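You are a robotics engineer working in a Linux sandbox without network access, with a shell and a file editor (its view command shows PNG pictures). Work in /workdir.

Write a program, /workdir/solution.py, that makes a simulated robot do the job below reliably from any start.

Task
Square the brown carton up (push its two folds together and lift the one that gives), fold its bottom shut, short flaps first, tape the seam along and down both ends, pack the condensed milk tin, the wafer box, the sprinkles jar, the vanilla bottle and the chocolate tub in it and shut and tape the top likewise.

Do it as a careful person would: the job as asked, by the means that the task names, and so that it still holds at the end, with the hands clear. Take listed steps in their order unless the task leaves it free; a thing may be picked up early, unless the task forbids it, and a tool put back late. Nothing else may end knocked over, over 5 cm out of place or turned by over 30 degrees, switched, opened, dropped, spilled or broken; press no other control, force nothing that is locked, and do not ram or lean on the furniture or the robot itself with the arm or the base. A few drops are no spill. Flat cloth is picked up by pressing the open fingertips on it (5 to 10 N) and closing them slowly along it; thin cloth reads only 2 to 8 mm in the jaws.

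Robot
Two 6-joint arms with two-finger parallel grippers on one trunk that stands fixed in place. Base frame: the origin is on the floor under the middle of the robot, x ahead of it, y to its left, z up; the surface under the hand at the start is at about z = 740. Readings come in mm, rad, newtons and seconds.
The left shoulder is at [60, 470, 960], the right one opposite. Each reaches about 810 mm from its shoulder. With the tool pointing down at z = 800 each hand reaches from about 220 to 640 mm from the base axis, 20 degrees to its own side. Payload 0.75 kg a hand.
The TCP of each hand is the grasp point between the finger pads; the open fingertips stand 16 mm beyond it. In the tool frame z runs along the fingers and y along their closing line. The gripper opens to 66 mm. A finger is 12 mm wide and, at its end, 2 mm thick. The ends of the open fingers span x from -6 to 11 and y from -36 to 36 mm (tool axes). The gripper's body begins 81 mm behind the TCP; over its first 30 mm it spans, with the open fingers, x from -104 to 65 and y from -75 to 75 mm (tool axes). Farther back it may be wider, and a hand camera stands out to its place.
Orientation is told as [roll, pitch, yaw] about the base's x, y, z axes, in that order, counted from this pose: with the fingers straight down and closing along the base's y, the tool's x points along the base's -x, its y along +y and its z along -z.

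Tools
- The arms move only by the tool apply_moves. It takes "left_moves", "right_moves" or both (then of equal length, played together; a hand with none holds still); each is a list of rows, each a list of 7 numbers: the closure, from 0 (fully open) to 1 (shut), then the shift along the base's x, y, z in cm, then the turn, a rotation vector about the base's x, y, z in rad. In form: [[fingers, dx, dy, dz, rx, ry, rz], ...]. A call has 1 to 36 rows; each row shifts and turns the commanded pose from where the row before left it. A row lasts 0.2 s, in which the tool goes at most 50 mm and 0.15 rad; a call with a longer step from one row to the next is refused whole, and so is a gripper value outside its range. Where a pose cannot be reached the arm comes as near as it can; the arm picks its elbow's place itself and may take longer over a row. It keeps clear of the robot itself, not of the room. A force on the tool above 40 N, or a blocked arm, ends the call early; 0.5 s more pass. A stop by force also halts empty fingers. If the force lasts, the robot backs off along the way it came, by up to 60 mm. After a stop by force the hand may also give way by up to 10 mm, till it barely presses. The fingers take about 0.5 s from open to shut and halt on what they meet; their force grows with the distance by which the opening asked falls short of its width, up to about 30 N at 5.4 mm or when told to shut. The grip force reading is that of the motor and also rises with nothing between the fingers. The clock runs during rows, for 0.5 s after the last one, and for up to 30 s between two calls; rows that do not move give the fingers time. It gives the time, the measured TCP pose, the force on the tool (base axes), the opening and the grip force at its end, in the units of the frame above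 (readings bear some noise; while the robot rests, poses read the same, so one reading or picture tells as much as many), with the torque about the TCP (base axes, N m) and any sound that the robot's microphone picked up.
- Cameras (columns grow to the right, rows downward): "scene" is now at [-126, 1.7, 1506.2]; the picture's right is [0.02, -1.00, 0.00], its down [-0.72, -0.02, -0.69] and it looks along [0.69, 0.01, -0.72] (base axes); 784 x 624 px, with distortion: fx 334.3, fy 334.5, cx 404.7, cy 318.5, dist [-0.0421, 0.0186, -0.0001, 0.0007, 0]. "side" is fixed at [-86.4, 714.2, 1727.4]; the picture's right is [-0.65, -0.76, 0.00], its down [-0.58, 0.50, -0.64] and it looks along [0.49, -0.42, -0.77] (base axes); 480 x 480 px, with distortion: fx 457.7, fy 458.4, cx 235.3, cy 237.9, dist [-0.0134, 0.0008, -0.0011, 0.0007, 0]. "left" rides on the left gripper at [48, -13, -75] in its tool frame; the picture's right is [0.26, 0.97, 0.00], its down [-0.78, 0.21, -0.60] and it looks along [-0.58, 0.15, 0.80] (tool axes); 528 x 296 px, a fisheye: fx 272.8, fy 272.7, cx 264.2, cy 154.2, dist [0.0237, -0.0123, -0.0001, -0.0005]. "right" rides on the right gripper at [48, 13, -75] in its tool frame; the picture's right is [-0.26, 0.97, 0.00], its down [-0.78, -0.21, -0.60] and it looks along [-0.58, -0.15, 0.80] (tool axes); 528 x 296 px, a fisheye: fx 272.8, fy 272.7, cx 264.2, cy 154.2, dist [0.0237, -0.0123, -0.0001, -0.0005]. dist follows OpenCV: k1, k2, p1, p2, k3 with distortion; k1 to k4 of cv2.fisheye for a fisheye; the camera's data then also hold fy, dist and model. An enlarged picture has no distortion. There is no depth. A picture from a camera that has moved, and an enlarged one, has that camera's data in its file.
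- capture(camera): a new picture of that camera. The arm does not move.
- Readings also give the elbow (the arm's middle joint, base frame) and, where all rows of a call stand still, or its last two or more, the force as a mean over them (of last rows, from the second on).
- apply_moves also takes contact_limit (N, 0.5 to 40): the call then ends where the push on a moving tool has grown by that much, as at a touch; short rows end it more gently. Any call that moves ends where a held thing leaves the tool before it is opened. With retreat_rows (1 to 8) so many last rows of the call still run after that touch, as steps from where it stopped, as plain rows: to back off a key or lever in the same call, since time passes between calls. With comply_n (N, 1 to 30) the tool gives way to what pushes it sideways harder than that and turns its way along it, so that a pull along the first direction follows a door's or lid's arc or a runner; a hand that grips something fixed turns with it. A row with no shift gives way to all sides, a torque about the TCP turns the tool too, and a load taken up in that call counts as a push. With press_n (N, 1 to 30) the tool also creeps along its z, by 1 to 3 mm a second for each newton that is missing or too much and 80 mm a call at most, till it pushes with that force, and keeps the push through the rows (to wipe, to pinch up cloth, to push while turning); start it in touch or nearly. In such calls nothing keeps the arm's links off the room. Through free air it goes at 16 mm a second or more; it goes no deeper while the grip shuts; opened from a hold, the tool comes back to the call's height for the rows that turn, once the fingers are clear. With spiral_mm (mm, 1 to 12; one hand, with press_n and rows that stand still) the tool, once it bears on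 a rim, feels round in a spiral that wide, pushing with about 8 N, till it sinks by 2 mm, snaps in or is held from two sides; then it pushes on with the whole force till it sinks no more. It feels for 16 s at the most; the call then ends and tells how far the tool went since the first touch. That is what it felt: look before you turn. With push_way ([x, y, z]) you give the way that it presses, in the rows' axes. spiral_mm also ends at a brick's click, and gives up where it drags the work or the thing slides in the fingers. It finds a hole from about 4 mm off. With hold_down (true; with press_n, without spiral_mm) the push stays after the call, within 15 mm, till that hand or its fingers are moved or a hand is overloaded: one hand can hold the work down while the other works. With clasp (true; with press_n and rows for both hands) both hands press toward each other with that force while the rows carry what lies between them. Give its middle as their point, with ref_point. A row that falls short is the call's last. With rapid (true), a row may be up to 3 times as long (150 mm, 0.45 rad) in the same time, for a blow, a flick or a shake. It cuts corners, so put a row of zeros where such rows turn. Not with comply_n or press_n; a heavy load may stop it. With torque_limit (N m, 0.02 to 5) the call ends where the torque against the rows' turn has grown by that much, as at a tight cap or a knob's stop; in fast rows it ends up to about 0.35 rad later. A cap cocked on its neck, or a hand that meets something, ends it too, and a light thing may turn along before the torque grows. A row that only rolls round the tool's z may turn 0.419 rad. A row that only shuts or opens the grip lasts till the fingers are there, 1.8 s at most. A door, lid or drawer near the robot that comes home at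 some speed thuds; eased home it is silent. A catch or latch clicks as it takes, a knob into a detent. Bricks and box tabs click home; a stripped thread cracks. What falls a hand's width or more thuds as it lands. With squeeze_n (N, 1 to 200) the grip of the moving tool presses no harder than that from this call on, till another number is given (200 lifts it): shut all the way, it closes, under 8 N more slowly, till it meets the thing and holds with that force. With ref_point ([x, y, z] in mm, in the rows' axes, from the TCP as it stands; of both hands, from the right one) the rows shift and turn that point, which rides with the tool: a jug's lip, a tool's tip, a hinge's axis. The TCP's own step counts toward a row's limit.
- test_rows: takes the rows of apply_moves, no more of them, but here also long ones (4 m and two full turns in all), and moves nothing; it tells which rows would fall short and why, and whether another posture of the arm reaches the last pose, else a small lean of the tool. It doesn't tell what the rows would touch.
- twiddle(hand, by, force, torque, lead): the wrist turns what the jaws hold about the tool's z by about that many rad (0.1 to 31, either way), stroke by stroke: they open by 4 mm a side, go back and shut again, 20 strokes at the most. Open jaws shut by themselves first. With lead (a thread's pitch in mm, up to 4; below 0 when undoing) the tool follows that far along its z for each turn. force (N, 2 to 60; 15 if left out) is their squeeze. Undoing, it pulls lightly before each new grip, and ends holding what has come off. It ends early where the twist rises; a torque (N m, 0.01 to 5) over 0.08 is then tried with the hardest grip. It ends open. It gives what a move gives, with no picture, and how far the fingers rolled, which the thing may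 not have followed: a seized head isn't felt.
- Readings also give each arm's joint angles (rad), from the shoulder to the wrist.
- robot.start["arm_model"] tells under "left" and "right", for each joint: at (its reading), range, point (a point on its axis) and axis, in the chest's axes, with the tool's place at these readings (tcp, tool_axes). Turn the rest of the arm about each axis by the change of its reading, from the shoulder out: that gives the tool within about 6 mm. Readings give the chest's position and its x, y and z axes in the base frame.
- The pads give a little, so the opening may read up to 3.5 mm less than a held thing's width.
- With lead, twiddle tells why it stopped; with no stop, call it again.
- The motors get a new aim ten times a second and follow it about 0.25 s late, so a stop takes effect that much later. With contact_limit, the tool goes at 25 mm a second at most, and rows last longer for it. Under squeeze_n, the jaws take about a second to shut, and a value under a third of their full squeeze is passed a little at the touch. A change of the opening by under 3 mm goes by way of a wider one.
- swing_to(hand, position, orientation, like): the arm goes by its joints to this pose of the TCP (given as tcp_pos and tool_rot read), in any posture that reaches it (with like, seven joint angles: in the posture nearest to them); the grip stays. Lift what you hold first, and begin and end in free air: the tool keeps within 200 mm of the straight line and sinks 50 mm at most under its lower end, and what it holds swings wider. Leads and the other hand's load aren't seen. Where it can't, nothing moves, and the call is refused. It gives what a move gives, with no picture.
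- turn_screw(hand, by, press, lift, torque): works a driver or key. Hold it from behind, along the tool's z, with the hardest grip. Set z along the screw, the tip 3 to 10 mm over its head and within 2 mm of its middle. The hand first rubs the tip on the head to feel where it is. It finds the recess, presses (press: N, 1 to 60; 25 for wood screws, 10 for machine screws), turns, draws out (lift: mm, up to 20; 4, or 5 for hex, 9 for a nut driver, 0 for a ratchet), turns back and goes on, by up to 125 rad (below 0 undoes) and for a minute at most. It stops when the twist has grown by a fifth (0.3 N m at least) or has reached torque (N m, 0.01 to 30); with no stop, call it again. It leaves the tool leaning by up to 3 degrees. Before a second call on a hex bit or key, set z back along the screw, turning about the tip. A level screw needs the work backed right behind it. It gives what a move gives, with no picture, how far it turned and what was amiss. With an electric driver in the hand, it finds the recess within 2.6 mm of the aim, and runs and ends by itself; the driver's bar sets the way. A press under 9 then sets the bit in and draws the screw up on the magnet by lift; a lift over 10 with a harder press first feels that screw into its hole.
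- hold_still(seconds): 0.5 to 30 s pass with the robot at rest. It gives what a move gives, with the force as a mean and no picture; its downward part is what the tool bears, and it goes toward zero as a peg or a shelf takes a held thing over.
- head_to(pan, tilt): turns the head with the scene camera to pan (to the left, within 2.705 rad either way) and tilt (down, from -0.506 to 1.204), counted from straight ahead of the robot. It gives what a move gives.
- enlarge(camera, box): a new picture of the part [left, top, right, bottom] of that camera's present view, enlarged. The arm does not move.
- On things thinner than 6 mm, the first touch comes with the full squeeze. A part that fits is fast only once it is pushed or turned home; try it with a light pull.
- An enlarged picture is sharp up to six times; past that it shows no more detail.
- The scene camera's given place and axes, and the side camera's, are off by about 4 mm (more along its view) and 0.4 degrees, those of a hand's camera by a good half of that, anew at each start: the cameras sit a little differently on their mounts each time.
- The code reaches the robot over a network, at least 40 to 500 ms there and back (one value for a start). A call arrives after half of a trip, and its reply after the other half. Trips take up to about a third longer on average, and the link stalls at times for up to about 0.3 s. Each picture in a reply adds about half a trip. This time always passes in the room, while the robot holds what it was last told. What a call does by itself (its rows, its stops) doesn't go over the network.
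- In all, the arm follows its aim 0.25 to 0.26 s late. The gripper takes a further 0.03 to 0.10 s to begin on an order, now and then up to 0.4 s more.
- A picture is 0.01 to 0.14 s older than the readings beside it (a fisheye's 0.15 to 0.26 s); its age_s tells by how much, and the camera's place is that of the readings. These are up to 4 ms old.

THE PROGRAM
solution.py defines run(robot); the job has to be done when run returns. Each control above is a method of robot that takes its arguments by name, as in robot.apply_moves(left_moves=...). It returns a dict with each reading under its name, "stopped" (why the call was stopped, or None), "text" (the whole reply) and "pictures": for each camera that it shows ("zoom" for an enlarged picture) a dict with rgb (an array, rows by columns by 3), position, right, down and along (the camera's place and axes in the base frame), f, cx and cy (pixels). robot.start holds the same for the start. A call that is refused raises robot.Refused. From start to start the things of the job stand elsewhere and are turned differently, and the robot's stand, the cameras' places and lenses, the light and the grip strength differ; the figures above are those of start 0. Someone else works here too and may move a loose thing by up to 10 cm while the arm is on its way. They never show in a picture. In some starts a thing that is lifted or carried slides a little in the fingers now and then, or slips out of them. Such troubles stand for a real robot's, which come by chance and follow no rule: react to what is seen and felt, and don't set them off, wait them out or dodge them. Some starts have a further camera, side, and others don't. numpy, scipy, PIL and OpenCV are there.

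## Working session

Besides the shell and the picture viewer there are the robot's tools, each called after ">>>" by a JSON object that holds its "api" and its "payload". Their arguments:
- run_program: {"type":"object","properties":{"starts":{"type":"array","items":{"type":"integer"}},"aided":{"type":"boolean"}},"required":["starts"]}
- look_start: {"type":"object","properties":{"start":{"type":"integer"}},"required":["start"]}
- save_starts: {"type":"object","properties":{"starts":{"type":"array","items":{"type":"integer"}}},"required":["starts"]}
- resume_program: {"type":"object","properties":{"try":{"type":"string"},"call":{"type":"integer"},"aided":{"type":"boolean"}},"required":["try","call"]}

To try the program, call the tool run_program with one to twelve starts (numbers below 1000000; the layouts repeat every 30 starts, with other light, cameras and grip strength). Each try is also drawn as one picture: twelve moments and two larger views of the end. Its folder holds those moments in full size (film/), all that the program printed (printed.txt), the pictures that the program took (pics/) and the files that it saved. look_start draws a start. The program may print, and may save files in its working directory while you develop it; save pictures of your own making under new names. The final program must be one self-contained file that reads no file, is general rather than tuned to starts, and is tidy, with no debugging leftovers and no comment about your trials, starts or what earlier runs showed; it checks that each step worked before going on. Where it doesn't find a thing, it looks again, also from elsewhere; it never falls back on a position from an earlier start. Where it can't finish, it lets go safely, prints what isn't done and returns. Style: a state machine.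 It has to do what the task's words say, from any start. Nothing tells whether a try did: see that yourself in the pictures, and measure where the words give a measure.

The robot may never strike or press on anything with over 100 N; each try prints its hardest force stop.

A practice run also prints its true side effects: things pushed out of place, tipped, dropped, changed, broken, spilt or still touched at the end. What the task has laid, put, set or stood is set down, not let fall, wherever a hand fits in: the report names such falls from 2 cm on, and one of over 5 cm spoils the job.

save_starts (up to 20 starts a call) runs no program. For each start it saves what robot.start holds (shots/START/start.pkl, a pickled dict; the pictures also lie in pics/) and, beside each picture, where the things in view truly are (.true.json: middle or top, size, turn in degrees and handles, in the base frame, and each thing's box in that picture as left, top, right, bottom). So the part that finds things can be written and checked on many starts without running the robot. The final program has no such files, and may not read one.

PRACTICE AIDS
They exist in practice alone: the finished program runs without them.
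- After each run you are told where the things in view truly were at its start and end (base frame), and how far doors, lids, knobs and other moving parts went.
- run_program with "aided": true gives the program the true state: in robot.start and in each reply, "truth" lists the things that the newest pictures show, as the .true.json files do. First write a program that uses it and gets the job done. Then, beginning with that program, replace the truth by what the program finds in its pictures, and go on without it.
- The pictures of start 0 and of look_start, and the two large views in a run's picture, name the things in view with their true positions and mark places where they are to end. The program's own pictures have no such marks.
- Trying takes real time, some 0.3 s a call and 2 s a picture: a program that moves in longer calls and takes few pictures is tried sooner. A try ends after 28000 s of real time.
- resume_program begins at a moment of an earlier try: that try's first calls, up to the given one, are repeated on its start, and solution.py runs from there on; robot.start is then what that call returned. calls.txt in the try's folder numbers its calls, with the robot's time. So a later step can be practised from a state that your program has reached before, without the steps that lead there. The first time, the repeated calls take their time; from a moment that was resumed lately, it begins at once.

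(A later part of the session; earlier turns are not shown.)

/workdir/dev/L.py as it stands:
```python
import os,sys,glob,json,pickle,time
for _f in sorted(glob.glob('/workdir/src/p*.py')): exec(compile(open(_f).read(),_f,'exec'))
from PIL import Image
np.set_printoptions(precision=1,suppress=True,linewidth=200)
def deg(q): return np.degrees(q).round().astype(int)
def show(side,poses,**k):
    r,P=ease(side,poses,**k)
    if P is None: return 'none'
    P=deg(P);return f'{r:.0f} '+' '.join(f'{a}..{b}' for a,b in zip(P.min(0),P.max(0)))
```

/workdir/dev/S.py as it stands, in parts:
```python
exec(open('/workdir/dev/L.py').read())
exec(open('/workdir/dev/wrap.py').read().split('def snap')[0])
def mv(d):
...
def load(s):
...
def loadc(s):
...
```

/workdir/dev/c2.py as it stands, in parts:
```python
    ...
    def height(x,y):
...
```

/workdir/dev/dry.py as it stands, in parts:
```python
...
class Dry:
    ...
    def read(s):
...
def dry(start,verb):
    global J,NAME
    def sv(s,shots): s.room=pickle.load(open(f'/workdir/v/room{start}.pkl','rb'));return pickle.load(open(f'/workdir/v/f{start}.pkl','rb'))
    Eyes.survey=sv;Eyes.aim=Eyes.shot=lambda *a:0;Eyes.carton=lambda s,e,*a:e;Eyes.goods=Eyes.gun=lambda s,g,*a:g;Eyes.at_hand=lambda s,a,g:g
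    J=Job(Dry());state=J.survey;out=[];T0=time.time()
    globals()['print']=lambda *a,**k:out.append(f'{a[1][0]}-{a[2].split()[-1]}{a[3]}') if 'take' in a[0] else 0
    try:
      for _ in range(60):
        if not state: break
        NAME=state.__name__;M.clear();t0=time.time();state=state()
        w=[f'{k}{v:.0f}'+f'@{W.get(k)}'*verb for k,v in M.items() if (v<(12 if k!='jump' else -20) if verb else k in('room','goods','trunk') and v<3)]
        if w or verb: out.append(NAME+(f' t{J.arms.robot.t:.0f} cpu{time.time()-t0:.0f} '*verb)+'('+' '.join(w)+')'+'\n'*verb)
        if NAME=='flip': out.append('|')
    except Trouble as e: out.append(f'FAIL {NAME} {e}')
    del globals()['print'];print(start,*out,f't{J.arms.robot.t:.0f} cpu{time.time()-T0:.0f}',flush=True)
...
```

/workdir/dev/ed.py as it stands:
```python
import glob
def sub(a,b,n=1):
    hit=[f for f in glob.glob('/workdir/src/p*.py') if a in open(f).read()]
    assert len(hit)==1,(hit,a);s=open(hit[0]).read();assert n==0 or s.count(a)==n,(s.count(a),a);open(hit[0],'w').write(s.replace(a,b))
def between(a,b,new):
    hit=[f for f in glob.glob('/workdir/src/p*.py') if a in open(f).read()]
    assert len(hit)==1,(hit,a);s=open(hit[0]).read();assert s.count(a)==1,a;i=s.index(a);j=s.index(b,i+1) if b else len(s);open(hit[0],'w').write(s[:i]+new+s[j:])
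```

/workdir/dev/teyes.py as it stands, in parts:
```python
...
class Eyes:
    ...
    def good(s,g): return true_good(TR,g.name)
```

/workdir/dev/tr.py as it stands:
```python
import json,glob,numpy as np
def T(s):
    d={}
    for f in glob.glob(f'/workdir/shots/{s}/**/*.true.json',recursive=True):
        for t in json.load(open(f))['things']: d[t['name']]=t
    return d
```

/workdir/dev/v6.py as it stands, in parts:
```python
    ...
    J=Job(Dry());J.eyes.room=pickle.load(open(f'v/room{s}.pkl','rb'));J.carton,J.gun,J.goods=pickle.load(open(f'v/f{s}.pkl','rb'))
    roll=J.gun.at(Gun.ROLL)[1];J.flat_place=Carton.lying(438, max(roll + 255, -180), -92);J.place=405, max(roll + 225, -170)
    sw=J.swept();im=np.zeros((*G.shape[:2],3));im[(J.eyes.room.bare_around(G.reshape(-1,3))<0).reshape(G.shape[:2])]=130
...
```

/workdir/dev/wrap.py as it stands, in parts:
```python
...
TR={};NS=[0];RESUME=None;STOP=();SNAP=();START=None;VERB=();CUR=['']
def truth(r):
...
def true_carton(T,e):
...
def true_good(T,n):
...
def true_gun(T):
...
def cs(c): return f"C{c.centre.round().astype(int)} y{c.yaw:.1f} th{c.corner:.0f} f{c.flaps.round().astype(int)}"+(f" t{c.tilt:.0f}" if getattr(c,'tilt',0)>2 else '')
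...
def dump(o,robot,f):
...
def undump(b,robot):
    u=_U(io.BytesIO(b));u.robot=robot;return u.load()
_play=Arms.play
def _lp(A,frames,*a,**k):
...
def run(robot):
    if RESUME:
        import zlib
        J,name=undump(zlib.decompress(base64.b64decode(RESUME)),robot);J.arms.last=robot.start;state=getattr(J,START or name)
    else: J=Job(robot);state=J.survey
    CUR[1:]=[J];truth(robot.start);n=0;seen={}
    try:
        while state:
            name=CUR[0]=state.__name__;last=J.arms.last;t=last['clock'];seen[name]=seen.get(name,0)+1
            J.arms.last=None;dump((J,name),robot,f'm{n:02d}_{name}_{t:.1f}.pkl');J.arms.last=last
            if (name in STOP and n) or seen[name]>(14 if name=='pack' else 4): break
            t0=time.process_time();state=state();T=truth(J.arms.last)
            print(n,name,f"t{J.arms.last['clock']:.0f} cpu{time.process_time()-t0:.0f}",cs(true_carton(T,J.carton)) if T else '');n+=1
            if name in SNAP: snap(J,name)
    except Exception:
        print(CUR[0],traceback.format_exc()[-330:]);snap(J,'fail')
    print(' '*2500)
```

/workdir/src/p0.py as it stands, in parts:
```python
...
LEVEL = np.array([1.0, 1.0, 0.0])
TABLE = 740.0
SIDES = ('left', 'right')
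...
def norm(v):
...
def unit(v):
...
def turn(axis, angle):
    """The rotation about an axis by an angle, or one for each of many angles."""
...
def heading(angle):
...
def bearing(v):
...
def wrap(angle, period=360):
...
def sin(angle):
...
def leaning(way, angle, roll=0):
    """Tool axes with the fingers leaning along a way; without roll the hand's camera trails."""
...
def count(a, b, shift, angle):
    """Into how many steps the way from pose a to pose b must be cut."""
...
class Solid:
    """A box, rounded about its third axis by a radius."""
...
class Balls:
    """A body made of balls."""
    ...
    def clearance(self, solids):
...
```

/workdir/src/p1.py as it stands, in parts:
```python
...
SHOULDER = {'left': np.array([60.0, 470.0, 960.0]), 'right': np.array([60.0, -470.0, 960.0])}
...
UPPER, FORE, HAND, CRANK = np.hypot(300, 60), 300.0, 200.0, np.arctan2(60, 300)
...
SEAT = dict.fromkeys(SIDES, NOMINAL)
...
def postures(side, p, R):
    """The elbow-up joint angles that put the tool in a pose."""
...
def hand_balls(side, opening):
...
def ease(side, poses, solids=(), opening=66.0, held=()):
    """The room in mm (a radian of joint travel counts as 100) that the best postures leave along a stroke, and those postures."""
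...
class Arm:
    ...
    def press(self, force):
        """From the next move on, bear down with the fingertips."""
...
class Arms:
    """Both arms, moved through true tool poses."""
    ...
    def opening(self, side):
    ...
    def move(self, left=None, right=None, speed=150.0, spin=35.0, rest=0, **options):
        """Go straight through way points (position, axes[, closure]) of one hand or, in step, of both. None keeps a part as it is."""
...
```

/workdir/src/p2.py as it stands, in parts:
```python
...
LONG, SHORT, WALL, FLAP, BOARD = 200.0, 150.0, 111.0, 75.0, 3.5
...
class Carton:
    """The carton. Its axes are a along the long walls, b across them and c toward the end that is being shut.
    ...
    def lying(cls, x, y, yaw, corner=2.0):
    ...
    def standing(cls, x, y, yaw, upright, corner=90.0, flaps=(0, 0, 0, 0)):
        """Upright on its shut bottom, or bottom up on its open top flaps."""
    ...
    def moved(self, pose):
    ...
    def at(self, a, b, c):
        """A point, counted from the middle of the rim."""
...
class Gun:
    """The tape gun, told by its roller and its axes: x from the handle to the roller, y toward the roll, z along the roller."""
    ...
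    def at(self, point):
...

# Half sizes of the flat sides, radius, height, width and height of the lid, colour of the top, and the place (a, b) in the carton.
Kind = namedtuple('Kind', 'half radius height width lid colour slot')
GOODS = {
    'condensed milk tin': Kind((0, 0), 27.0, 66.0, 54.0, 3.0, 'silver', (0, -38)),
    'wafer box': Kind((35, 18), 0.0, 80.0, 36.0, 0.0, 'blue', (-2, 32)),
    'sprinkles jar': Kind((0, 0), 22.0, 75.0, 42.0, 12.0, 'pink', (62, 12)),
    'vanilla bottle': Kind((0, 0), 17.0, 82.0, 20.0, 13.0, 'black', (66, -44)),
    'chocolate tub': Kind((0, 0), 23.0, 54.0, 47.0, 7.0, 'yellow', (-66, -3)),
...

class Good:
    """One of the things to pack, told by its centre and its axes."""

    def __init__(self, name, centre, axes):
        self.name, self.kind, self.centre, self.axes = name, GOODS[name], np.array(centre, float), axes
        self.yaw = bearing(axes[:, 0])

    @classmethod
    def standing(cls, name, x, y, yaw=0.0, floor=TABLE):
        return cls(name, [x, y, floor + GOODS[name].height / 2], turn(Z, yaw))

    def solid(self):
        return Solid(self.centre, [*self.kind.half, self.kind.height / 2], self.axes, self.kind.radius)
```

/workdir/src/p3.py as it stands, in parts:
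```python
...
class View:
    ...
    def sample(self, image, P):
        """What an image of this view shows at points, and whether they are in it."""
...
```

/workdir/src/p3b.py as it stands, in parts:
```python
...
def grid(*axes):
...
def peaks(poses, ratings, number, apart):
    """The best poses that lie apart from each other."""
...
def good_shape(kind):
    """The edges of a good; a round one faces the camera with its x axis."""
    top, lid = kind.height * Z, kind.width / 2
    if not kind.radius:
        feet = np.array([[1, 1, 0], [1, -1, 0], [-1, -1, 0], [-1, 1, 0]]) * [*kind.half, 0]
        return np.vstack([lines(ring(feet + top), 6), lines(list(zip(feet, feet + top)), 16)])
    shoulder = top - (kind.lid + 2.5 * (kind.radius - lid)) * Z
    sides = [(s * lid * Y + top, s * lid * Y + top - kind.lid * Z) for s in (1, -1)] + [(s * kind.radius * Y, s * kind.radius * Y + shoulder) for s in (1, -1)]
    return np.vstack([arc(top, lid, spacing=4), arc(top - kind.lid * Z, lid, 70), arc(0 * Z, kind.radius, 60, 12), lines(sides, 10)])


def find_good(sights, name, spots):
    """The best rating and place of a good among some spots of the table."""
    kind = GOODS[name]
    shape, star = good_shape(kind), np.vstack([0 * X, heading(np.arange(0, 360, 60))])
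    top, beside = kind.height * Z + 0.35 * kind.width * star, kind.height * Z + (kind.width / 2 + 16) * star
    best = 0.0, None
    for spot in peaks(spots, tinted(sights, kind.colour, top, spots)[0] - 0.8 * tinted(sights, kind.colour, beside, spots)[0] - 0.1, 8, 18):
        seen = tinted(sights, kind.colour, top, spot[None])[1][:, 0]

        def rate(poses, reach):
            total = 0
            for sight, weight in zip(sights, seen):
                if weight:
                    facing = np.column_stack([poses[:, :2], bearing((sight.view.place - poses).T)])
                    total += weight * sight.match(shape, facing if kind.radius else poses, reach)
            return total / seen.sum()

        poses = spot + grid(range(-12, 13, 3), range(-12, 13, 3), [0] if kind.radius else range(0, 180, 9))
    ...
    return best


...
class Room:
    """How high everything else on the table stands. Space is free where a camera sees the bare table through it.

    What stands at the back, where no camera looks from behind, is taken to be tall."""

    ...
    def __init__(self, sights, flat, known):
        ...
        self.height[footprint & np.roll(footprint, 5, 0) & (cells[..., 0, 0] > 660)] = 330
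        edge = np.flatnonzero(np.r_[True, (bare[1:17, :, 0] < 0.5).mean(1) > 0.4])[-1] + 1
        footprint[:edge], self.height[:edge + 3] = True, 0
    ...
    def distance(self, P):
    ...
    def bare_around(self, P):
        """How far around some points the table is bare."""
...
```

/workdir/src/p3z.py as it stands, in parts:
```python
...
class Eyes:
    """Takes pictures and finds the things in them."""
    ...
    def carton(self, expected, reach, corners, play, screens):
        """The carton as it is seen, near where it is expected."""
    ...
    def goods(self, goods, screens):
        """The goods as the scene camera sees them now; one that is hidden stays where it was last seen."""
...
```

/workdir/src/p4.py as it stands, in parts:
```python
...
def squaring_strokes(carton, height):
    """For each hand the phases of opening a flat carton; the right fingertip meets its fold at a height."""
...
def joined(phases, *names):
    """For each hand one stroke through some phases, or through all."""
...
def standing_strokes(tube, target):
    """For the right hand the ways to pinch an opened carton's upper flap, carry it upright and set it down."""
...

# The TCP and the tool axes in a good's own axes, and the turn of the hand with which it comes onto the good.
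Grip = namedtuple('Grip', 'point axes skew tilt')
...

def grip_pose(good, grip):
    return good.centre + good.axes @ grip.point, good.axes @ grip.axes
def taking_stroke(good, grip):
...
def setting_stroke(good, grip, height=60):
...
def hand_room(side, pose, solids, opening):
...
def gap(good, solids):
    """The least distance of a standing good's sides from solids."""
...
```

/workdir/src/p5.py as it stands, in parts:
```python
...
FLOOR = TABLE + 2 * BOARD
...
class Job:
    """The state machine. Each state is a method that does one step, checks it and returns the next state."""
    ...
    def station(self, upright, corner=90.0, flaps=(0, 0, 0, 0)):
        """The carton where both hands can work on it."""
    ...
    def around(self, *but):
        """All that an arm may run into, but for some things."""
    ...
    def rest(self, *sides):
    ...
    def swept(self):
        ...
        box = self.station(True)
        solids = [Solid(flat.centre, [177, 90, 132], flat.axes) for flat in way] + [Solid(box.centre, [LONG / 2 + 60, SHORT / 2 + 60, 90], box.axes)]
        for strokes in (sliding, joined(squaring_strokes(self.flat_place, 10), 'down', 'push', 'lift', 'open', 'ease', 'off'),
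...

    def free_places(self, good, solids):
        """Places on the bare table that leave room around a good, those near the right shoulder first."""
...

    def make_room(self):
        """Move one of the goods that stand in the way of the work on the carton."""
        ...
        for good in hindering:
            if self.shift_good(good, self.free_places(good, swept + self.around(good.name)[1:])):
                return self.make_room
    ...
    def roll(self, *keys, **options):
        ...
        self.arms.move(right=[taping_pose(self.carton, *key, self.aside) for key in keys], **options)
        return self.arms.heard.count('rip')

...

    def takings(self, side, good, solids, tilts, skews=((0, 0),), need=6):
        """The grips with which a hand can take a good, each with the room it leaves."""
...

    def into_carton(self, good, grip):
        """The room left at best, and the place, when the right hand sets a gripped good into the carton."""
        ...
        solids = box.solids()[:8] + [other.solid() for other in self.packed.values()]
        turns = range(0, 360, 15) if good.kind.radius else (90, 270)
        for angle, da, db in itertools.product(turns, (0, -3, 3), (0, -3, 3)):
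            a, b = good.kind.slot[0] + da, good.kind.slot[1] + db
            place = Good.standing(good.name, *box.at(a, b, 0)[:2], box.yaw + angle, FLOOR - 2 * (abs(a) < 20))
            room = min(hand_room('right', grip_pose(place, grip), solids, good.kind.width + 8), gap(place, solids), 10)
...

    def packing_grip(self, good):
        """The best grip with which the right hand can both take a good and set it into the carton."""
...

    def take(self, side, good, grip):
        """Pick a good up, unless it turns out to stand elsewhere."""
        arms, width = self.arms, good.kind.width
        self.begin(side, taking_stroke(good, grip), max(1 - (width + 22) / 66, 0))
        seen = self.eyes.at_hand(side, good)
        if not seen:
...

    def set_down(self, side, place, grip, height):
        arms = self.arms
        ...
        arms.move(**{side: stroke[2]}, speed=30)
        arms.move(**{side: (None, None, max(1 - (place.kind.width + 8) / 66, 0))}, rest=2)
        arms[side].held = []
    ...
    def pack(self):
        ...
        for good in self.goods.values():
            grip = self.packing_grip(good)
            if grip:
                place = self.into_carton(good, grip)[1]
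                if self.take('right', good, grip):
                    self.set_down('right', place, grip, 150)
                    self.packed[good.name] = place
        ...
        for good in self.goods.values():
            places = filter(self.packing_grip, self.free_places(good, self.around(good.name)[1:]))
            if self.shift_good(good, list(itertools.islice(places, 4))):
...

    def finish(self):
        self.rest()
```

View /workdir/v/a.jpg

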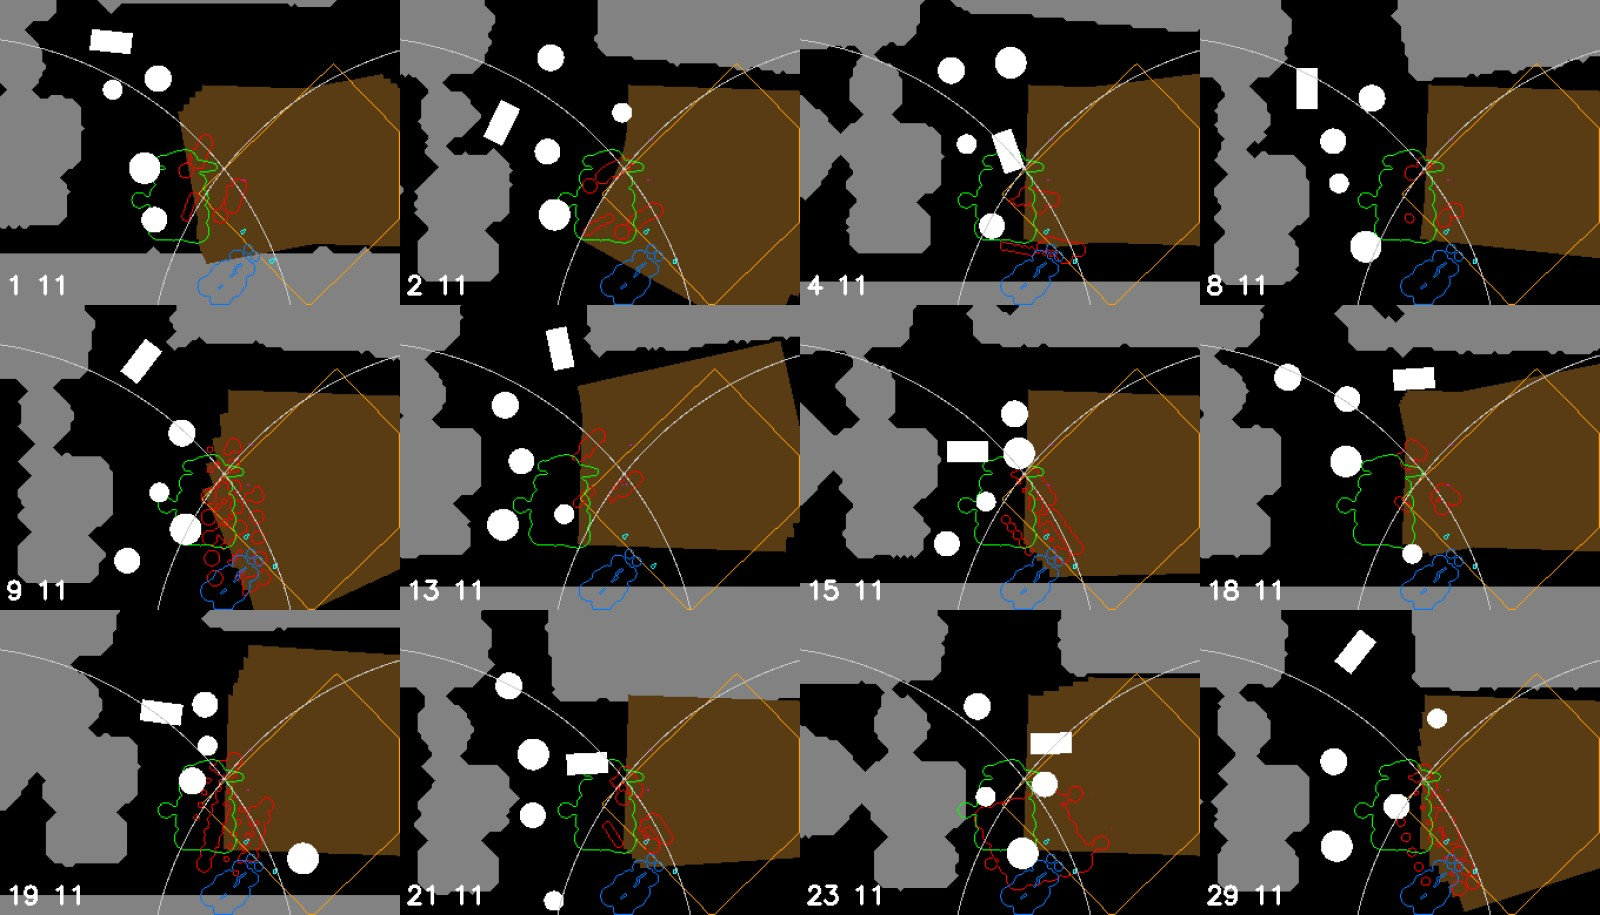

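```bash
cd /workdir && python3 - <<'E'
exec(open('/workdir/dev/S.py').read())
for s in (2,21,23,1): T=load(s)['truth'];print(T['carton leaflet'],true_gun(T).at(Gun.ROLL))
for x in (410,438,460):
  for y in (-180,-220,-260,-300):
    f=Carton.lying(x,y,-92);st=joined(squaring_strokes(f,10),'down','push','lift','open','ease','off');tube=Carton.lying(x,y+25,-92,36)
    print(x,y,*[round(ease(a,st[a])[0]) if ease(a,st[a])[1] is not None else None for a in SIDES],show('left',st['left']).split()[3:4],show('right',sum(standing_strokes(tube,Carton.standing(405,-170,-46,False)),[])))
E
```

```text
{'name': 'carton leaflet', 'centre': [717.0, -175.0, 873.0], 'size': [420.0, 193.0, 265.0], 'yaw': -93.0, 'tilt': 0, 'foot_top_z': [740.0, 1005.0]} [ 462.3 -440.4  769. ]
{'name': 'carton leaflet', 'centre': [672.0, -100.0, 873.0], 'size': [420.0, 193.0, 265.0], 'yaw': -92.0, 'tilt': 0, 'foot_top_z': [740.0, 1005.0]} [ 450.6 -445.1  769. ]
{'name': 'carton leaflet', 'centre': [713.0, -284.0, 873.0], 'size': [420.0, 193.0, 265.0], 'yaw': -90.0, 'tilt': 0, 'foot_top_z': [740.0, 1005.0]} [ 445.3 -561.8  769. ]
{'name': 'carton leaflet', 'centre': [831.0, 20.0, 873.0], 'size': [420.0, 193.0, 265.0], 'yaw': -91.0, 'tilt': 0, 'foot_top_z': [740.0, 1005.0]} [ 522.  -389.3  769. ]
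410 -180 20 22 ['83..89'] -18 37..75 -9..37 51..145 -113..13 30..91 -98..85
410 -220 20 27 ['72..79'] -18 37..72 -14..37 51..153 -118..13 28..91 -98..92
410 -260 18 24 ['57..67'] -18 37..67 -21..37 51..160 -125..13 26..91 -98..98
410 -300 2 23 ['36..51'] -18 37..60 -29..37 51..167 -134..13 22..91 -98..104
438 -180 25 25 ['77..84'] 7 37..68 -7..37 51..143 -118..13 29..91 -98..84
438 -220 24 30 ['66..73'] 7 37..64 -11..37 51..151 -125..13 26..91 -98..90
438 -260 13 35 ['50..60'] 7 37..59 -18..37 51..157 -132..13 22..91 -98..96
438 -300 None 33 [] none
460 -180 29 27 ['72..79'] 24 37..64 -5..37 51..141 -123..13 27..91 -98..83
460 -220 20 32 ['60..68'] 24 37..59 -9..37 51..148 -129..13 24..91 -98..89
460 -260 7 37 ['42..54'] none
460 -300 None 41 [] none
```

```bash
cd /workdir && python3 - <<'E'
exec(open('/workdir/dev/S.py').read());exec(open('dev/tr.py').read())
D=loadc(21);v=D['wrist'][10][2];v=D['wrist'][11][2]
N=D['native'];P=np.array([[x,-100,1005.] for x in range(600,800,8)]);print(list(zip(P[:,0].astype(int).tolist(),N.sample(N.rgb,P)[0][:,2].tolist())))
o=[]
for s in range(30):
    t=T(s);l=t.get('carton leaflet');g=t.get('green tape gun');w=t.get('wafer box')
    o.append(f"{s}:"+(f"{l['centre'][0]-96.5:.0f},{l['centre'][1]:.0f},{l['yaw']:.0f}" if l else '')+(f" g{true_gun(t).at(Gun.ROLL)[1]:.0f}" if g else '')+(f" w{w['centre'][0]:.0f},{w['centre'][1]:.0f},{wrap(w['yaw'],180):.0f}" if w else ''))
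print(' | '.join(o))
E
```

```text
[(600, 116), (608, 169), (616, 204), (624, 205), (632, 201), (640, 200), (648, 183), (656, 185), (664, 201), (672, 126), (680, 102), (688, 108), (696, 128), (704, 192), (712, 192), (720, 124), (728, 115), (736, 117), (744, 119), (752, 118), (760, 117), (768, 118), (776, 120), (784, 118), (792, 117)]
0: w442,154,74 | 1: w653,193,84 | 2: w512,211,-26 | 3: w639,84,81 | 4: w464,30,20 | 5: w528,45,49 | 6: w616,140,-22 | 7: w693,228,22 | 8: w575,195,0 | 9: w623,146,-38 | 10: w526,117,87 | 11: w597,111,-6 | 12: w623,77,66 | 13: w644,111,11 | 14: w492,76,26 | 15: w468,92,89 | 16: w638,132,78 | 17: w566,155,56 | 18: w593,21,-85 | 19: w549,106,82 | 20: w642,196,68 | 21: w461,61,-88 | 22: w624,133,-1 | 23: w489,-50,-89 | 24: w516,117,34 | 25: w325,127,40 | 26: w570,-42,-82 | 27: w575,131,-47 | 28: w557,153,-74 | 29: w651,114,-39
```

```bash
cd /workdir && python3 - <<'E'
exec(open('dev/ed.py').read())
sub('''        edge = np.flatnonzero(''','''        labels = ndimage.label(footprint)[0]
        behind = footprint & ~np.isin(labels, labels[:55])
        self.height = np.where(ndimage.binary_dilation(behind, iterations=2), np.minimum(2.1 * self.CELL * np.cumsum(behind, 0), 330), self.height)
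        edge = np.flatnonzero(''')
sub("is taken to be tall.","is taken to be tall and to lean back like a leaflet.")
sub("max(roll + 255, -180)","max(roll + 255, -240)")
sub("[Solid(box.centre, [LONG / 2 + 60, SHORT / 2 + 60, 90], box.axes)]","[\n            Solid(box.centre, [LONG / 2 + a, SHORT / 2 + b, 90], box.axes) for a, b in ((68, 0), (0, 68))]")
between('# The TCP and the tool axes in a good','def grip_pose(','''# The TCP and the tool axes in a good's own axes, the turn with which the hand comes onto the good, and its opening.
Grip = namedtuple('Grip', 'point axes skew opening tilt')


def manners(good, most):
    """Tilts of the hand and, for a box, turns against its sides that the closing jaws take out; the plainest first."""
    skews = [(0, 0)] if good.kind.radius else list(itertools.product((0, 13, -13, 26, -26), (0, 10, -10)))
    found = [(tilt, *skew) for tilt in (0, 5, 10, 15, 22, 30, 40, 50, 60, 68) if tilt <= most for skew in skews]
    return sorted(found, key=lambda manner: np.abs(manner) @ [1, 1.2, 2.5])


def grips(good, tilt, swivel, cant):
    ways = range(0, 360, 15) if good.kind.radius else (0, 180)
    for way, roll in itertools.product(ways, (0, 180) if tilt else (0,)):
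        axes = leaning(heading(way), tilt, roll)
        point = (good.kind.height / 2 - 11) * Z - 3 * axes[:, 0]
        yield Grip(point, axes, turn(Z, swivel) @ turn(X, cant), min(good.kind.width + 22 + abs(swivel) + abs(cant), 66), tilt)


''')
between('    def takings(self','    def into_carton(','''    def takings(self, side, good, manner):
        """The grips with which a hand can take a good, those with the most room first."""
        solids, found = self.around(good.name), []
        for grip in grips(good, *manner):
            stroke = taking_stroke(good, grip)
            if postures(side, *stroke[1]) and hand_room(side, stroke[1], [good.solid()], grip.opening) > 1:
                found.append((min(ease(side, stroke, solids, grip.opening)[0], 20), grip))
        return [grip for room, grip in sorted(found, key=lambda choice: -choice[0]) if room > 6]

''')
between('    def packing_grip(self','    def take(self','''    def packing(self, good, most=15):
        """A grip with which the right hand can both take a good and set it into the carton, and the place there."""
        for manner in manners(good, most):
            for grip in {grip.axes[2, 0] > 1e-6: grip for grip in self.takings('right', good, manner)[::-1]}.values():
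                room, place = self.into_carton(good, grip)
                if room > 2:
                    return grip, place
        return None

    def shift_good(self, good, places):
        """Move a good to one of some places on the table; tells whether a hand can do so."""
        solids = self.around(good.name)
        turns = sorted(range(-160, 181, 20), key=abs)
        for manner, side in itertools.product(manners(good, 90), SIDES):
            reach = UPPER + FORE + HAND * sin(manner[0]) - 8
            near = [place for place in places if norm((place.centre - SHOULDER[side]) * LEVEL) < reach][:6]
            for place, grip in itertools.product(near, self.takings(side, good, manner)[:4] if near else []):
                for yaw in good.yaw + np.array(turns) if good.kind.radius else (place.yaw, place.yaw + 180):
                    target = Good(good.name, place.centre, turn(Z, yaw))
                    if ease(side, setting_stroke(target, grip), solids, grip.opening)[0] > 8:
                        if self.take(side, good, grip):
                            self.set_down(side, target, grip, 20, grip.opening)
                            self.goods[good.name] = place
                        return True
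        return False

''')
sub("max(1 - (width + 22) / 66, 0))\n        seen","1 - grip.opening / 66)\n        seen")
sub("def set_down(self, side, place, grip, height):","def set_down(self, side, place, grip, height, opening):")
sub("max(1 - (place.kind.width + 8) / 66, 0))}","1 - opening / 66)}")
sub('''            grip = self.packing_grip(good)
            if grip:
                place = self.into_carton(good, grip)[1]
                if self.take('right', good, grip):
                    self.set_down('right', place, grip, 150)''','''            plan = self.packing(good)
            if plan:
                grip, place = plan
                if self.take('right', good, grip):
                    self.set_down('right', place, grip, 150, good.kind.width + 8)''')
sub("places = filter(self.packing_grip, self.free_places(good, self.around(good.name)[1:]))","places = (place for place in self.free_places(good, []) if self.packing(place, 5))")
sub("self.free_places(good, swept + self.around(good.name)[1:])","self.free_places(good, swept)")
between('    def free_places(','    def make_room(','''    def free_places(self, good, swept):
        """Places on the bare table that leave room around a good, those near the right shoulder first."""
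        kind, spots = good.kind, grid(range(220, 660, 8), range(-150, 340, 8), [TABLE + good.kind.height])
        things = self.carton.solids() + [other.solid() for other in self.goods.values() if other is not good]
        ways = unit((spots - SHOULDER['right']) * LEVEL) * (kind.half[0] - 15) * (not kind.radius)
        rooms = [[self.eyes.room.bare_around(ends) + 12] + [solid.distance(ends - z * Z) + 4 * (solid in swept) for solid in things + swept for z in (0, 50)]
                 for ends in (spots - ways, spots + ways)]
        room = np.min(rooms, (0, 1)) - (kind.radius or kind.half[1] + 4)
        cost = np.minimum(norm((spots - SHOULDER['right']) * LEVEL), 640) + 0.2 * norm(spots - good.centre) - 3 * np.minimum(room, 35)
        return [Good.standing(good.name, *spot[:2], 0 if kind.radius else bearing(spot - SHOULDER['right']))
                for spot in peaks(spots, (2000 - cost) * (room > 15), 16, 30)]

''')
E
sed -i 's/for _ in range(60)/for _ in range(46)/' dev/dry.py
dev/par dev/v5.py; timeout 400 dev/par dev/dry.py
```

```text
8 8 8 9 9 9 8 9 8 9 8 9 1 l-jar0 l-tin0 flip(trunk2) | l-jar5 r-jar0 l-bottle0 r-bottle0 FAIL pack no hand can get at the goods t428 cpu15
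2 l-tin0 l-bottle22 take_gun(room-13) put_gun_back(room-13) flip(trunk2) | r-tin5 l-jar0 r-jar5 l-bottle15 r-bottle0 FAIL pack no hand can get at the goods t468 cpu30
4 l-jar0 l-box5 take_gun(room-4) put_gun_back(room-4) flip(trunk2) | r-jar5 l-tin40 r-tin5 l-box0 r-box5 l-bottle0 r-bottle0 FAIL pack no hand can get at the goods t501 cpu16
8 l-tin0 take_gun(room-0) put_gun_back(room-0) flip(trunk2) | r-tin5 l-box10 r-box5 l-jar0 r-jar5 l-bottle0 r-bottle0 FAIL pack no hand can get at the goods t494 cpu17
9 l-tin0 l-bottle0 take_gun(room-2) put_gun_back(room-2) flip(trunk2) | r-tin5 l-box15 r-box5 l-jar0 r-jar5 l-bottle0 r-bottle0 FAIL pack no hand can get at the goods t505 cpu17
13 l-bottle0 l-tin0 flip(trunk2) | l-tin0 r-tin5 l-jar0 r-jar0 l-bottle0 r-bottle0 FAIL pack no hand can get at the goods t486 cpu18
15 l-bottle0 l-tin10 flip(trunk2) | r-bottle0 l-box22 r-box5 FAIL pack no hand can get at the goods t409 cpu15
18 l-bottle0 l-box40 take_gun(room-13) put_gun_back(room-13) flip(trunk2) | r-bottle0 l-box0 r-box5 FAIL pack no hand can get at the goods t413 cpu16
19 r-tin5 flip(trunk2) | r-tin5 l-box10 r-box5 l-jar22 r-jar5 l-bottle10 r-bottle0 FAIL pack no hand can get at the goods t492 cpu16
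21 l-box0 take_gun(room3) put_gun_back(room3) flip(trunk2 room-5) | r-bottle10 l-box0 r-box5 FAIL pack no hand can get at the goods t394 cpu19
23 r-jar0 r-box30 l-tin0 l-bottle0 take_gun(room3) put_gun_back(room3) flip(trunk2) | r-bottle0 FAIL pack no hand can get at the goods t415 cpu20
29 r-bottle22 l-jar0 flip(trunk2) | r-bottle0 l-box30 r-box10 FAIL pack no hand can get at the goods t421 cpu22
```

```bash
cd /workdir && cat > dev/v7.py <<'E'
exec(open('/workdir/dev/dry.py').read().split("if __name__")[0])
J=Job(Dry())
for y in (-170,-125):
  J.place=405,y;J.carton=b=J.station(True,93,[-60]*4)
  for n in GOODS:
    J.packed={m:Good.standing(m,*b.at(*k.slot,0)[:2],b.yaw+90,FLOOR) for m,k in GOODS.items() if m!=n};g=Good.standing(n,300,50);o=[]
    for t in (0,5,10,15,22):
        o.append('/'.join(f'{J.into_carton(g,gr)[0]:.0f}' for gr in list(grips(g,t,0,0))[:2 if t else 1]))
    print(y,n,*o)
E
python3 dev/v7.py; grep -n "take\|^[0-9]" runs/062*/printed.txt | tail -5 | cut -c1-200; ls runs/062*/a*.jpg
```

```text
-170 condensed milk tin 1 3/2 4/4 6/1 4/-6
-170 wafer box 8 8/0 8/-9 7/-14 7/-15
-170 sprinkles jar -0 0/-0 3/2 3/3 2/2
-170 vanilla bottle 3 4/4 5/4 6/6 7/6
-170 chocolate tub -2 2/5 5/4 3/2 -0/-2
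-125 condensed milk tin 1 3/2 4/4 6/1 2/-6
-125 wafer box 8 8/0 8/-9 7/-inf 7/-inf
-125 sprinkles jar -0 0/-0 3/2 3/3 2/2
-125 vanilla bottle 3 4/4 5/4 6/6 7/6
-125 chocolate tub -2 2/5 5/4 3/2 -0/-2
34:7 pack t300 cpu3 C[ 391 -157  797] y-45.4 th93 f[-62 -58 -59 -60]
35:8 pack t327 cpu1 C[ 391 -157  797] y-45.3 th93 f[-62 -58 -59 -60]
36:9 pack t342 cpu1 C[ 391 -157  797] y-45.3 th93 f[-62 -58 -59 -60]
37:10 pack t364 cpu0 C[ 391 -158  797] y-45.3 th93 f[-62 -58 -59 -60]
38:11 pack t384 cpu3 C[ 391 -158  797] y-45.3 th93 f[-62 -58 -59 -60]
runs/062_start0/a00_put_gun_back.jpg
runs/062_start0/a01_flip.jpg
runs/062_start0/a02_spread.jpg
runs/062_start0/a03_spread.jpg
runs/062_start0/a04_spread.jpg
runs/062_start0/a05_pack.jpg
runs/062_start0/a06_pack.jpg
runs/062_start0/a07_pack.jpg
runs/062_start0/a08_pack.jpg
runs/062_start0/a09_pack.jpg
runs/062_start0/a10_fail.jpg
```

```bash
cd /workdir && python3 - <<'E'
exec(open('dev/ed.py').read())
between('# Half sizes of the flat sides','class Good:','''# Half sizes of the flat sides, radius, height, width in the jaws, how far below the top it is gripped,
# radius and height of the lid, colour of the top, and the place (a, b, turn) in the carton.
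Kind = namedtuple('Kind', 'half radius height width depth lid colour slot')
GOODS = {
    'condensed milk tin': Kind((0, 0), 27.0, 66.0, 54.0, 9.0, (27.0, 3.0), 'silver', (0, -38, 0)),
    'wafer box': Kind((35, 18), 0.0, 80.0, 36.0, 10.0, (18.0, 0.0), 'blue', (-2, 32, 90)),
    'sprinkles jar': Kind((0, 0), 22.0, 75.0, 44.0, 11.0, (21.0, 12.0), 'pink', (62, 12, 0)),
    'vanilla bottle': Kind((0, 0), 17.0, 82.0, 34.0, 23.0, (10.0, 13.0), 'black', (66, -44, 0)),
    'chocolate tub': Kind((0, 0), 23.0, 54.0, 46.0, 7.0, (23.5, 7.0), 'yellow', (-66, -3, 0)),
}


''')
sub("top, lid = kind.height * Z, kind.width / 2","top, (lid, thick) = kind.height * Z, kind.lid");sub("(kind.lid + 2.5","(thick + 2.5");sub("top - kind.lid * Z","top - thick * Z",2)
sub("0.35 * kind.width * star, kind.height * Z + (kind.width / 2 + 16)","0.7 * kind.lid[0] * star, kind.height * Z + (kind.lid[0] + 16)")
sub("else (90, 270)","else good.kind.slot[2] + np.array([0, 180])")
E
cat > dev/v8.py <<'E'
exec(open('/workdir/dev/S.py').read())
from scipy.optimize import differential_evolution as de
b=Carton.standing(405,-160,-46,True,92,[-55]*4);W=b.solids()[:8];N=list(GOODS);H={}
for n in N:
    g=Good.standing(n,405,-160,0,FLOOR);l=hand_balls('right',g.kind.width+8);l=l[l[:,2]>-130];H[n]=[]
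    for t in (0,5):
        for gr in list(grips(g,t,0,0))[:2 if t else 1]:
            for an in range(0,360,15):
                pl=Good.standing(n,405,-160,b.yaw+an,FLOOR)
                if ease('right',setting_stroke(pl,gr,150))[0]>15: p,R=grip_pose(pl,gr);H[n].append((an,p-pl.centre+l[:,:3]@R.T))
    H[n]=(np.array([h[0] for h in H[n]]),np.array([h[1] for h in H[n]]),l[:,3])
def rooms(x,wy):
    G=[Good.standing(n,*b.at(*x[2*i:2*i+2],0)[:2],b.yaw+wy,FLOOR) for i,n in enumerate(N)];S=[g.solid() for g in G];o=[]
    for i,g in enumerate(G):
        an,C,r=H[g.name];C=C[an%180==wy] if i==1 else C;s=S[:i]+S[i+1:]
        o.append(min(Balls(C+g.centre,r).clearance(W+s).max(),gap(g,W[:4]+s)-1))
    return np.array(o)
rng=np.random.default_rng(int(sys.argv[1]));t0=time.time();R=[]
sc=lambda r:-np.log(np.exp(-r/1.5).sum())*1.5
while time.time()-t0<200:
    wy=rng.choice([0,90,90,45,135]);x=max((rng.uniform(-1,1,10)*([65,42]*5) for _ in range(60)),key=lambda x:sc(rooms(x,wy)));f=sc(rooms(x,wy))
    for it in range(700):
        y=x+rng.normal(size=10)*rng.choice([1,3,9])*(rng.random(5)<.35).repeat(2);g=sc(rooms(y,wy))
        if g>f: x,f=y,g
    R.append((f,wy,x))
for f,wy,x in sorted(R,key=lambda r:-r[0])[:3]: print(wy,x.round(),rooms(x,wy))
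E
dev/par dev/v8.py
```

```text
135 [-66. -9. 52. -25. -16. -46. -34. 50. 10. 26.] [4.8 7.2 5.8 6.2 6.1]
0 [35. -40. 54. 21. -41. -47. -76. -6. -25. 12.] [4.9 5.8 4.8 6.1 6.4]
135 [15. 30. -48. -22. 20. -26. -52. 45. 65. -1.] [6.7 6.5 5.6 6.6 3.8]
90 [-25. -42. 49. -29. 33. 39. -75. -2. -33. 23.] [5.1 6.6 10.4 7.4 5.5]
90 [29. -41. -46. -48. -40. 35. -5. 1. 44. 19.] [6.4 3.4 7.9 7.6 5.7]
90 [14. 7. -47. 48. 68. -15. 47. 49. -34. -35.] [7.4 3.3 6.1 7.1 6.5]
```

```bash
cd /workdir && python3 - <<'E'
s=open('dev/v8.py').read()
s=s.replace("gap(g,W[:4]+s)-1))","gap(g,W[:4]+s)-1,abs(x[2*i])-28))").replace("wy=rng.choice([0,90,90,45,135]);x=max((rng.uniform(-1,1,10)*([65,42]*5) for _ in range(60)),key=lambda x:sc(rooms(x,wy)))","wy=rng.choice([90,90,75,105]);x=np.array([-35,-42,49,-29,35,39,-75,-2,-35,23.])*np.tile(rng.choice([-1,1],2),5)+rng.normal(size=10)*4;x[6:8]=x[6:8] if rng.random()<.6 else rng.uniform(-1,1,2)*[75,50]").replace('<200','<150')
open('dev/v8.py','w').write(s)
E
dev/par dev/v8.py
```

```text
90 [-33. -42. 43. -28. 37. 41. -75. -1. -34. 24.] [4.9 10.8 8.6 6.6 4.9]
75 [-33. -42. 47. -28. 37. 43. -75. -1. -34. 27.] [5. 7.8 8.8 7. 4.7]
90 [-33. 36. 41. 28. 37. -43. -73. 1. -32. -27.] [4.9 11. 9.2 8.3 4.3]
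90 [-33. -42. 45. -29. 37. 39. -73. -1. -33. 27.] [4.9 9.9 8.9 7.5 5. ]
105 [-33. -42. 45. -26. 37. 41. -75. -2. -34. 26.] [4.8 9.1 8.6 7.4 5. ]
90 [-33. -42. 43. -26. 37. 43. -75. -1. -34. 24.] [4.9 11. 8.8 6.8 4.7]
```

```bash
cd /workdir && python3 - <<'E'
exec(open('dev/ed.py').read())
for a,b in (("(0, -38, 0)","(-34, -42, 0)"),("(-2, 32, 90)","(44, -28, 90)"),("(62, 12, 0)","(38, 41, 0)"),("(66, -44, 0)","(-75, -1, 0)"),("(-66, -3, 0)","(-34, 26, 0)")): sub(a,b)
sub("FLOOR - 2 * (abs(a) < 20)","FLOOR");sub("(0, -3, 3), (0, -3, 3)","(0, -2, 2), (0, -3, 3)")
sub("(good.kind.height / 2 - 11) * Z","(good.kind.height / 2 - good.kind.depth) * Z")
sub("def packing(self, good, most=15):","def packing(self, good, most=15, need=1.5):")
sub('''        for manner in manners(good, most):
''','''        best = need, None
        for manner in manners(good, most):
''')
sub('''                if room > 2:
                    return grip, place
        return None
''','''                if room > 4.5:
                    return grip, place
                if room > best[0]:
                    best = room, (grip, place)
        return best[1]
''')
sub("self.packing(place, 5)","self.packing(place, 10, 3)")
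sub('''    def finish(self):''','''    def clear_hands(self):
        for side in SIDES:
            self.arms[side].held = []
            self.arms[side].press(0)
            self.arms.move(**{side: (None, None, 0)}, rest=2)
            self.rest(side)

    def finish(self):''')
s=open('dev/wrap.py').read()
s=s.replace("J,name=undump(zlib.decompress(base64.b64decode(RESUME)),robot);","J,name,se,GA[:]=undump(zlib.decompress(base64.b64decode(RESUME)),robot);SEAT.update(se);").replace("dump((J,name),","dump((J,name,SEAT,GA),")
s=s.replace("_play=Arms.play",'''GA=[np.zeros(3),0.];FIX=True;NL=[0]
Room.__getstate__=lambda s:dict(height=s.height.astype(np.float16),elbow_room=s.elbow_room.astype(np.float16))
def _rs(s,d):
    s.height,s.elbow_room=d['height'].astype(float),d['elbow_room'].astype(float);s.field=s.CELL*(ndimage.distance_transform_edt(s.CELL*np.arange(70)>=s.height[...,None]).astype(np.float32)-.5)
Room.__setstate__=_rs
def mine(p): return turn(Z,GA[1])@p+GA[0]
def I(v): return '['+' '.join(str(int(round(x))) for x in v)+']'
_sv=Eyes.survey
def _survey(E,shots):
    r=_sv(E,shots)
    if all(n in TR for n in GOODS):
        P=[(true_good(TR,n).centre,g.centre) for n,g in r[2].items()]+[(true_gun(TR).at(Gun.ROLL),r[1].at(Gun.ROLL))]*3*('green tape gun' in TR)
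        x=least_squares(lambda x:np.concatenate([(turn(Z,x[2])@a-b)[:2]+x[:2] for a,b in P]+[[x[2]]]),np.zeros(3),loss='cauchy').x;GA[:]=x*LEVEL,x[2]
        print('   survey miss',I([norm(mine(a)-b) for a,b in P[:6]]))
    return r
Eyes.survey=_survey
_fc=fit_carton
def fit_carton(S,e,reach,corners,play):
    r,c=_fc(S,e,reach,corners,play);T=truth(CUR[1].arms.last);t=None
    if 'brown carton' in T or 'back wall' in T:
        t0=true_carton(T,e);t=Carton(c.centre,c.axes,t0.corner,t0.flaps,e.far_flaps).moved([*mine(t0.centre)[:2],t0.yaw+GA[1]])
        if e.c[2]<.5: t.centre[2]=Carton.lying(0,0,0,t.corner).centre[2]
        d=np.r_[c.pose-t.pose,c.corner-t.corner];df=(c.flaps-t.flaps)*(np.array(play)>0);df[:2]*=t.flaps[2]<30;bad=norm(d[:2])>5 or abs(d[2])>2.5 or abs(d[3])>4 or abs(df).max()>9 or r<.15
        if bad or CUR[0] in VERB: print(f'   look{NL[0]}',f'{r:.2f}',I(d),I(df),'!'*bad)
    dump(([(s.view,s.screens) for s in S],e,reach,list(corners),play,t,t and t0,CUR[0]),None if 0 else CUR[1].arms.robot,f'look{NL[0]:02d}.pkl');NL[0]+=1
    return (1,t) if t and bad and FIX else (r,c)
_ah=Eyes.at_hand
def _at(E,side,g):
    s=_ah(E,side,g);T=truth(E.arms.last)
    if g.name in TR and (not s or norm(s.centre-mine(TR[g.name]['centre']))>3): print('   at_hand',s and I(s.centre-mine(TR[g.name]['centre'])),I(g.centre-mine(TR[g.name]['centre'])))
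    return s
Eyes.at_hand=_at
_play=Arms.play''')
s=s.replace("(14 if name=='pack' else 4)","(16 if name=='pack' else 7 if name in('make_room','slide') else 4)")
s=s.replace("t0=time.process_time();state=state();T=truth(J.arms.last)","""t0=time.process_time()
            try: state=state()
            except Trouble as e:
                if name not in('pack','make_room'): raise
                print('   TROUBLE',str(e)[:120]);J.clear_hands()
            T=truth(J.arms.last)""")
s=s.replace("cs(true_carton(T,J.carton)) if T else '');n+=1","cs(true_carton(T,J.carton)) if T and name not in('pack','make_room','take_gun') else '');n+=1")
open('dev/wrap.py','w').write(s)
sub("        return self.arms.heard.count('rip')","        print('   rips', self.arms.heard.count('rip'), 'snap' * ('snap' in self.arms.heard), end='')  #D\n        return self.arms.heard.count('rip')")
E
timeout 500 dev/par dev/dry.py; dev/mk "SNAP=('put_gun_back',)"
```

```text
Traceback (most recent call last):
 File "/workdir/dev/dry.py", line 52, in <module>
 for s in sys.argv[1:]: dry(int(s),len(sys.argv)==2)
 ~~~^^^^^^^^^^^^^^^^^^^^^^^^^
 File "/workdir/dev/dry.py", line 45, in dry
 NAME=state.__name__;M.clear();t0=time.time();state=state()
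 ~~~~~^^
 File "/workdir/src/p5.py", line 84, in survey
 self.carton, self.gun, self.goods = self.eyes.survey(shots)
 ~~~~~~~~~~~~~~~~^^^^^^^
 File "/workdir/dev/dry.py", line 38, in sv
 def sv(s,shots): s.room=pickle.load(open(f'/workdir/v/room{start}.pkl','rb'));return pickle.load(open(f'/workdir/v/f{start}.pkl','rb'))
 ~~~~~~~~~~~^^^^^^^^^^^^^^^^^^^^^^^^^^^^^^^^^^^^^^^
TypeError: Kind.__new__() missing 1 required positional argument: 'slot'
Traceback (most recent call last):
 File "/workdir/dev/dry.py", line 52, in <module>
 for s in sys.argv[1:]: dry(int(s),len(sys.argv)==2)
 ~~~^^^^^^^^^^^^^^^^^^^^^^^^^
 File "/workdir/dev/dry.py", line 45, in dry
 NAME=state.__name__;M.clear();t0=time.time();state=state()
 ~~~~~^^
 File "/workdir/src/p5.py", line 84, in survey
 self.carton, self.gun, self.goods = self.eyes.survey(shots)
 ~~~~~~~~~~~~~~~~^^^^^^^
 File "/workdir/dev/dry.py", line 38, in sv
 def sv(s,shots): s.room=pickle.load(open(f'/workdir/v/room{start}.pkl','rb'));return pickle.load(open(f'/workdir/v/f{start}.pkl','rb'))
 ~~~~~~~~~~~^^^^^^^^^^^^^^^^^^^^^^^^^^^^^^^^^^^^^^^
TypeError: Kind.__new__() missing 1 required positional argument: 'slot'
```

```bash
cd /workdir && rm v/f*.pkl; dev/par dev/v5.py; timeout 450 dev/par dev/dry.py; dev/mk "SNAP=('put_gun_back',)"; python3 -c "import ast;ast.parse(open('solution.py').read())"
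```

```text
8 7 7 7 7 7 8 7 7 7 7 7 1 l-jar0 l-tin0 flip(trunk2) | l-tin0 r-tin10 l-box15 r-box0 l-jar0 r-jar10 l-bottle0 r-bottle10 l-tub15 r-tub0 t719 cpu15
2 l-tin0 l-bottle22 take_gun(room-13) put_gun_back(room-13) flip(trunk2) | r-tin5 l-jar0 r-jar10 l-bottle15 r-bottle10 l-tub22 r-tub0 FAIL pack no hand can get at the goods t523 cpu36
4 l-jar0 l-box5 take_gun(room-4) put_gun_back(room-4) flip(trunk2) | r-jar10 l-tin40 r-tin5 l-box0 r-box5 l-bottle0 r-bottle10 l-tub40 r-tub0 take_gun(room-4) put_gun_back(room-4) t709 cpu19
8 l-tin0 take_gun(room-0) put_gun_back(room-0) flip(trunk2) | r-tin5 l-box10 r-box0 l-jar0 r-jar10 l-bottle0 r-bottle10 l-tub10 r-tub5 take_gun(room-0) put_gun_back(room-0) t690 cpu23
9 l-tin0 l-bottle0 take_gun(room-2) put_gun_back(room-2) flip(trunk2) | r-tin5 l-box15 r-box5 l-jar0 r-jar10 l-bottle0 r-bottle10 l-tub0 r-tub5 take_gun(room-2) put_gun_back(room-2) t715 cpu21
13 l-bottle0 l-tin0 flip(trunk2) | l-tin0 r-tin5 l-jar0 r-jar10 l-bottle0 r-bottle10 l-tub0 r-tub0 FAIL pack no hand can get at the goods t540 cpu28
15 l-bottle0 l-tin5 flip(trunk2) | r-bottle10 l-tin10 r-tin5 l-box0 r-box10 l-jar0 r-jar10 l-tub22 r-tub0 t697 cpu17
18 l-bottle0 l-box40 take_gun(room-13) put_gun_back(room-13) flip(trunk2) | r-bottle10 l-tin0 r-tin5 l-box0 r-box5 l-jar5 r-jar10 l-tub0 r-tub0 take_gun(room-13) put_gun_back(room-13) t700 cpu18
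19 r-tin5 flip(trunk2) | r-tin5 l-box10 r-box0 l-jar22 r-jar10 l-bottle10 r-bottle10 l-tub0 r-tub0 t689 cpu19
21 l-box0 take_gun(room3) put_gun_back(room3) flip(trunk2 room-5) | l-tin0 r-tin5 l-box0 r-box0 l-jar0 r-jar10 l-bottle0 r-bottle10 l-tub50 r-tub5 take_gun(room3) tape(room-18) tape_seam(room3) put_gun_back(room3) t716 cpu26
23 r-jar0 r-box30 l-tin0 l-bottle5 take_gun(room3) put_gun_back(room3) flip(trunk2) | r-bottle10 l-tin0 r-tin5 FAIL pack no hand can get at the goods t463 cpu21
29 r-bottle22 l-jar0 flip(trunk2) | r-bottle10 l-tin0 r-tin5 l-box30 r-box10 l-jar0 r-jar10 l-tub0 r-tub5 tape(room-23) t714 cpu19
```

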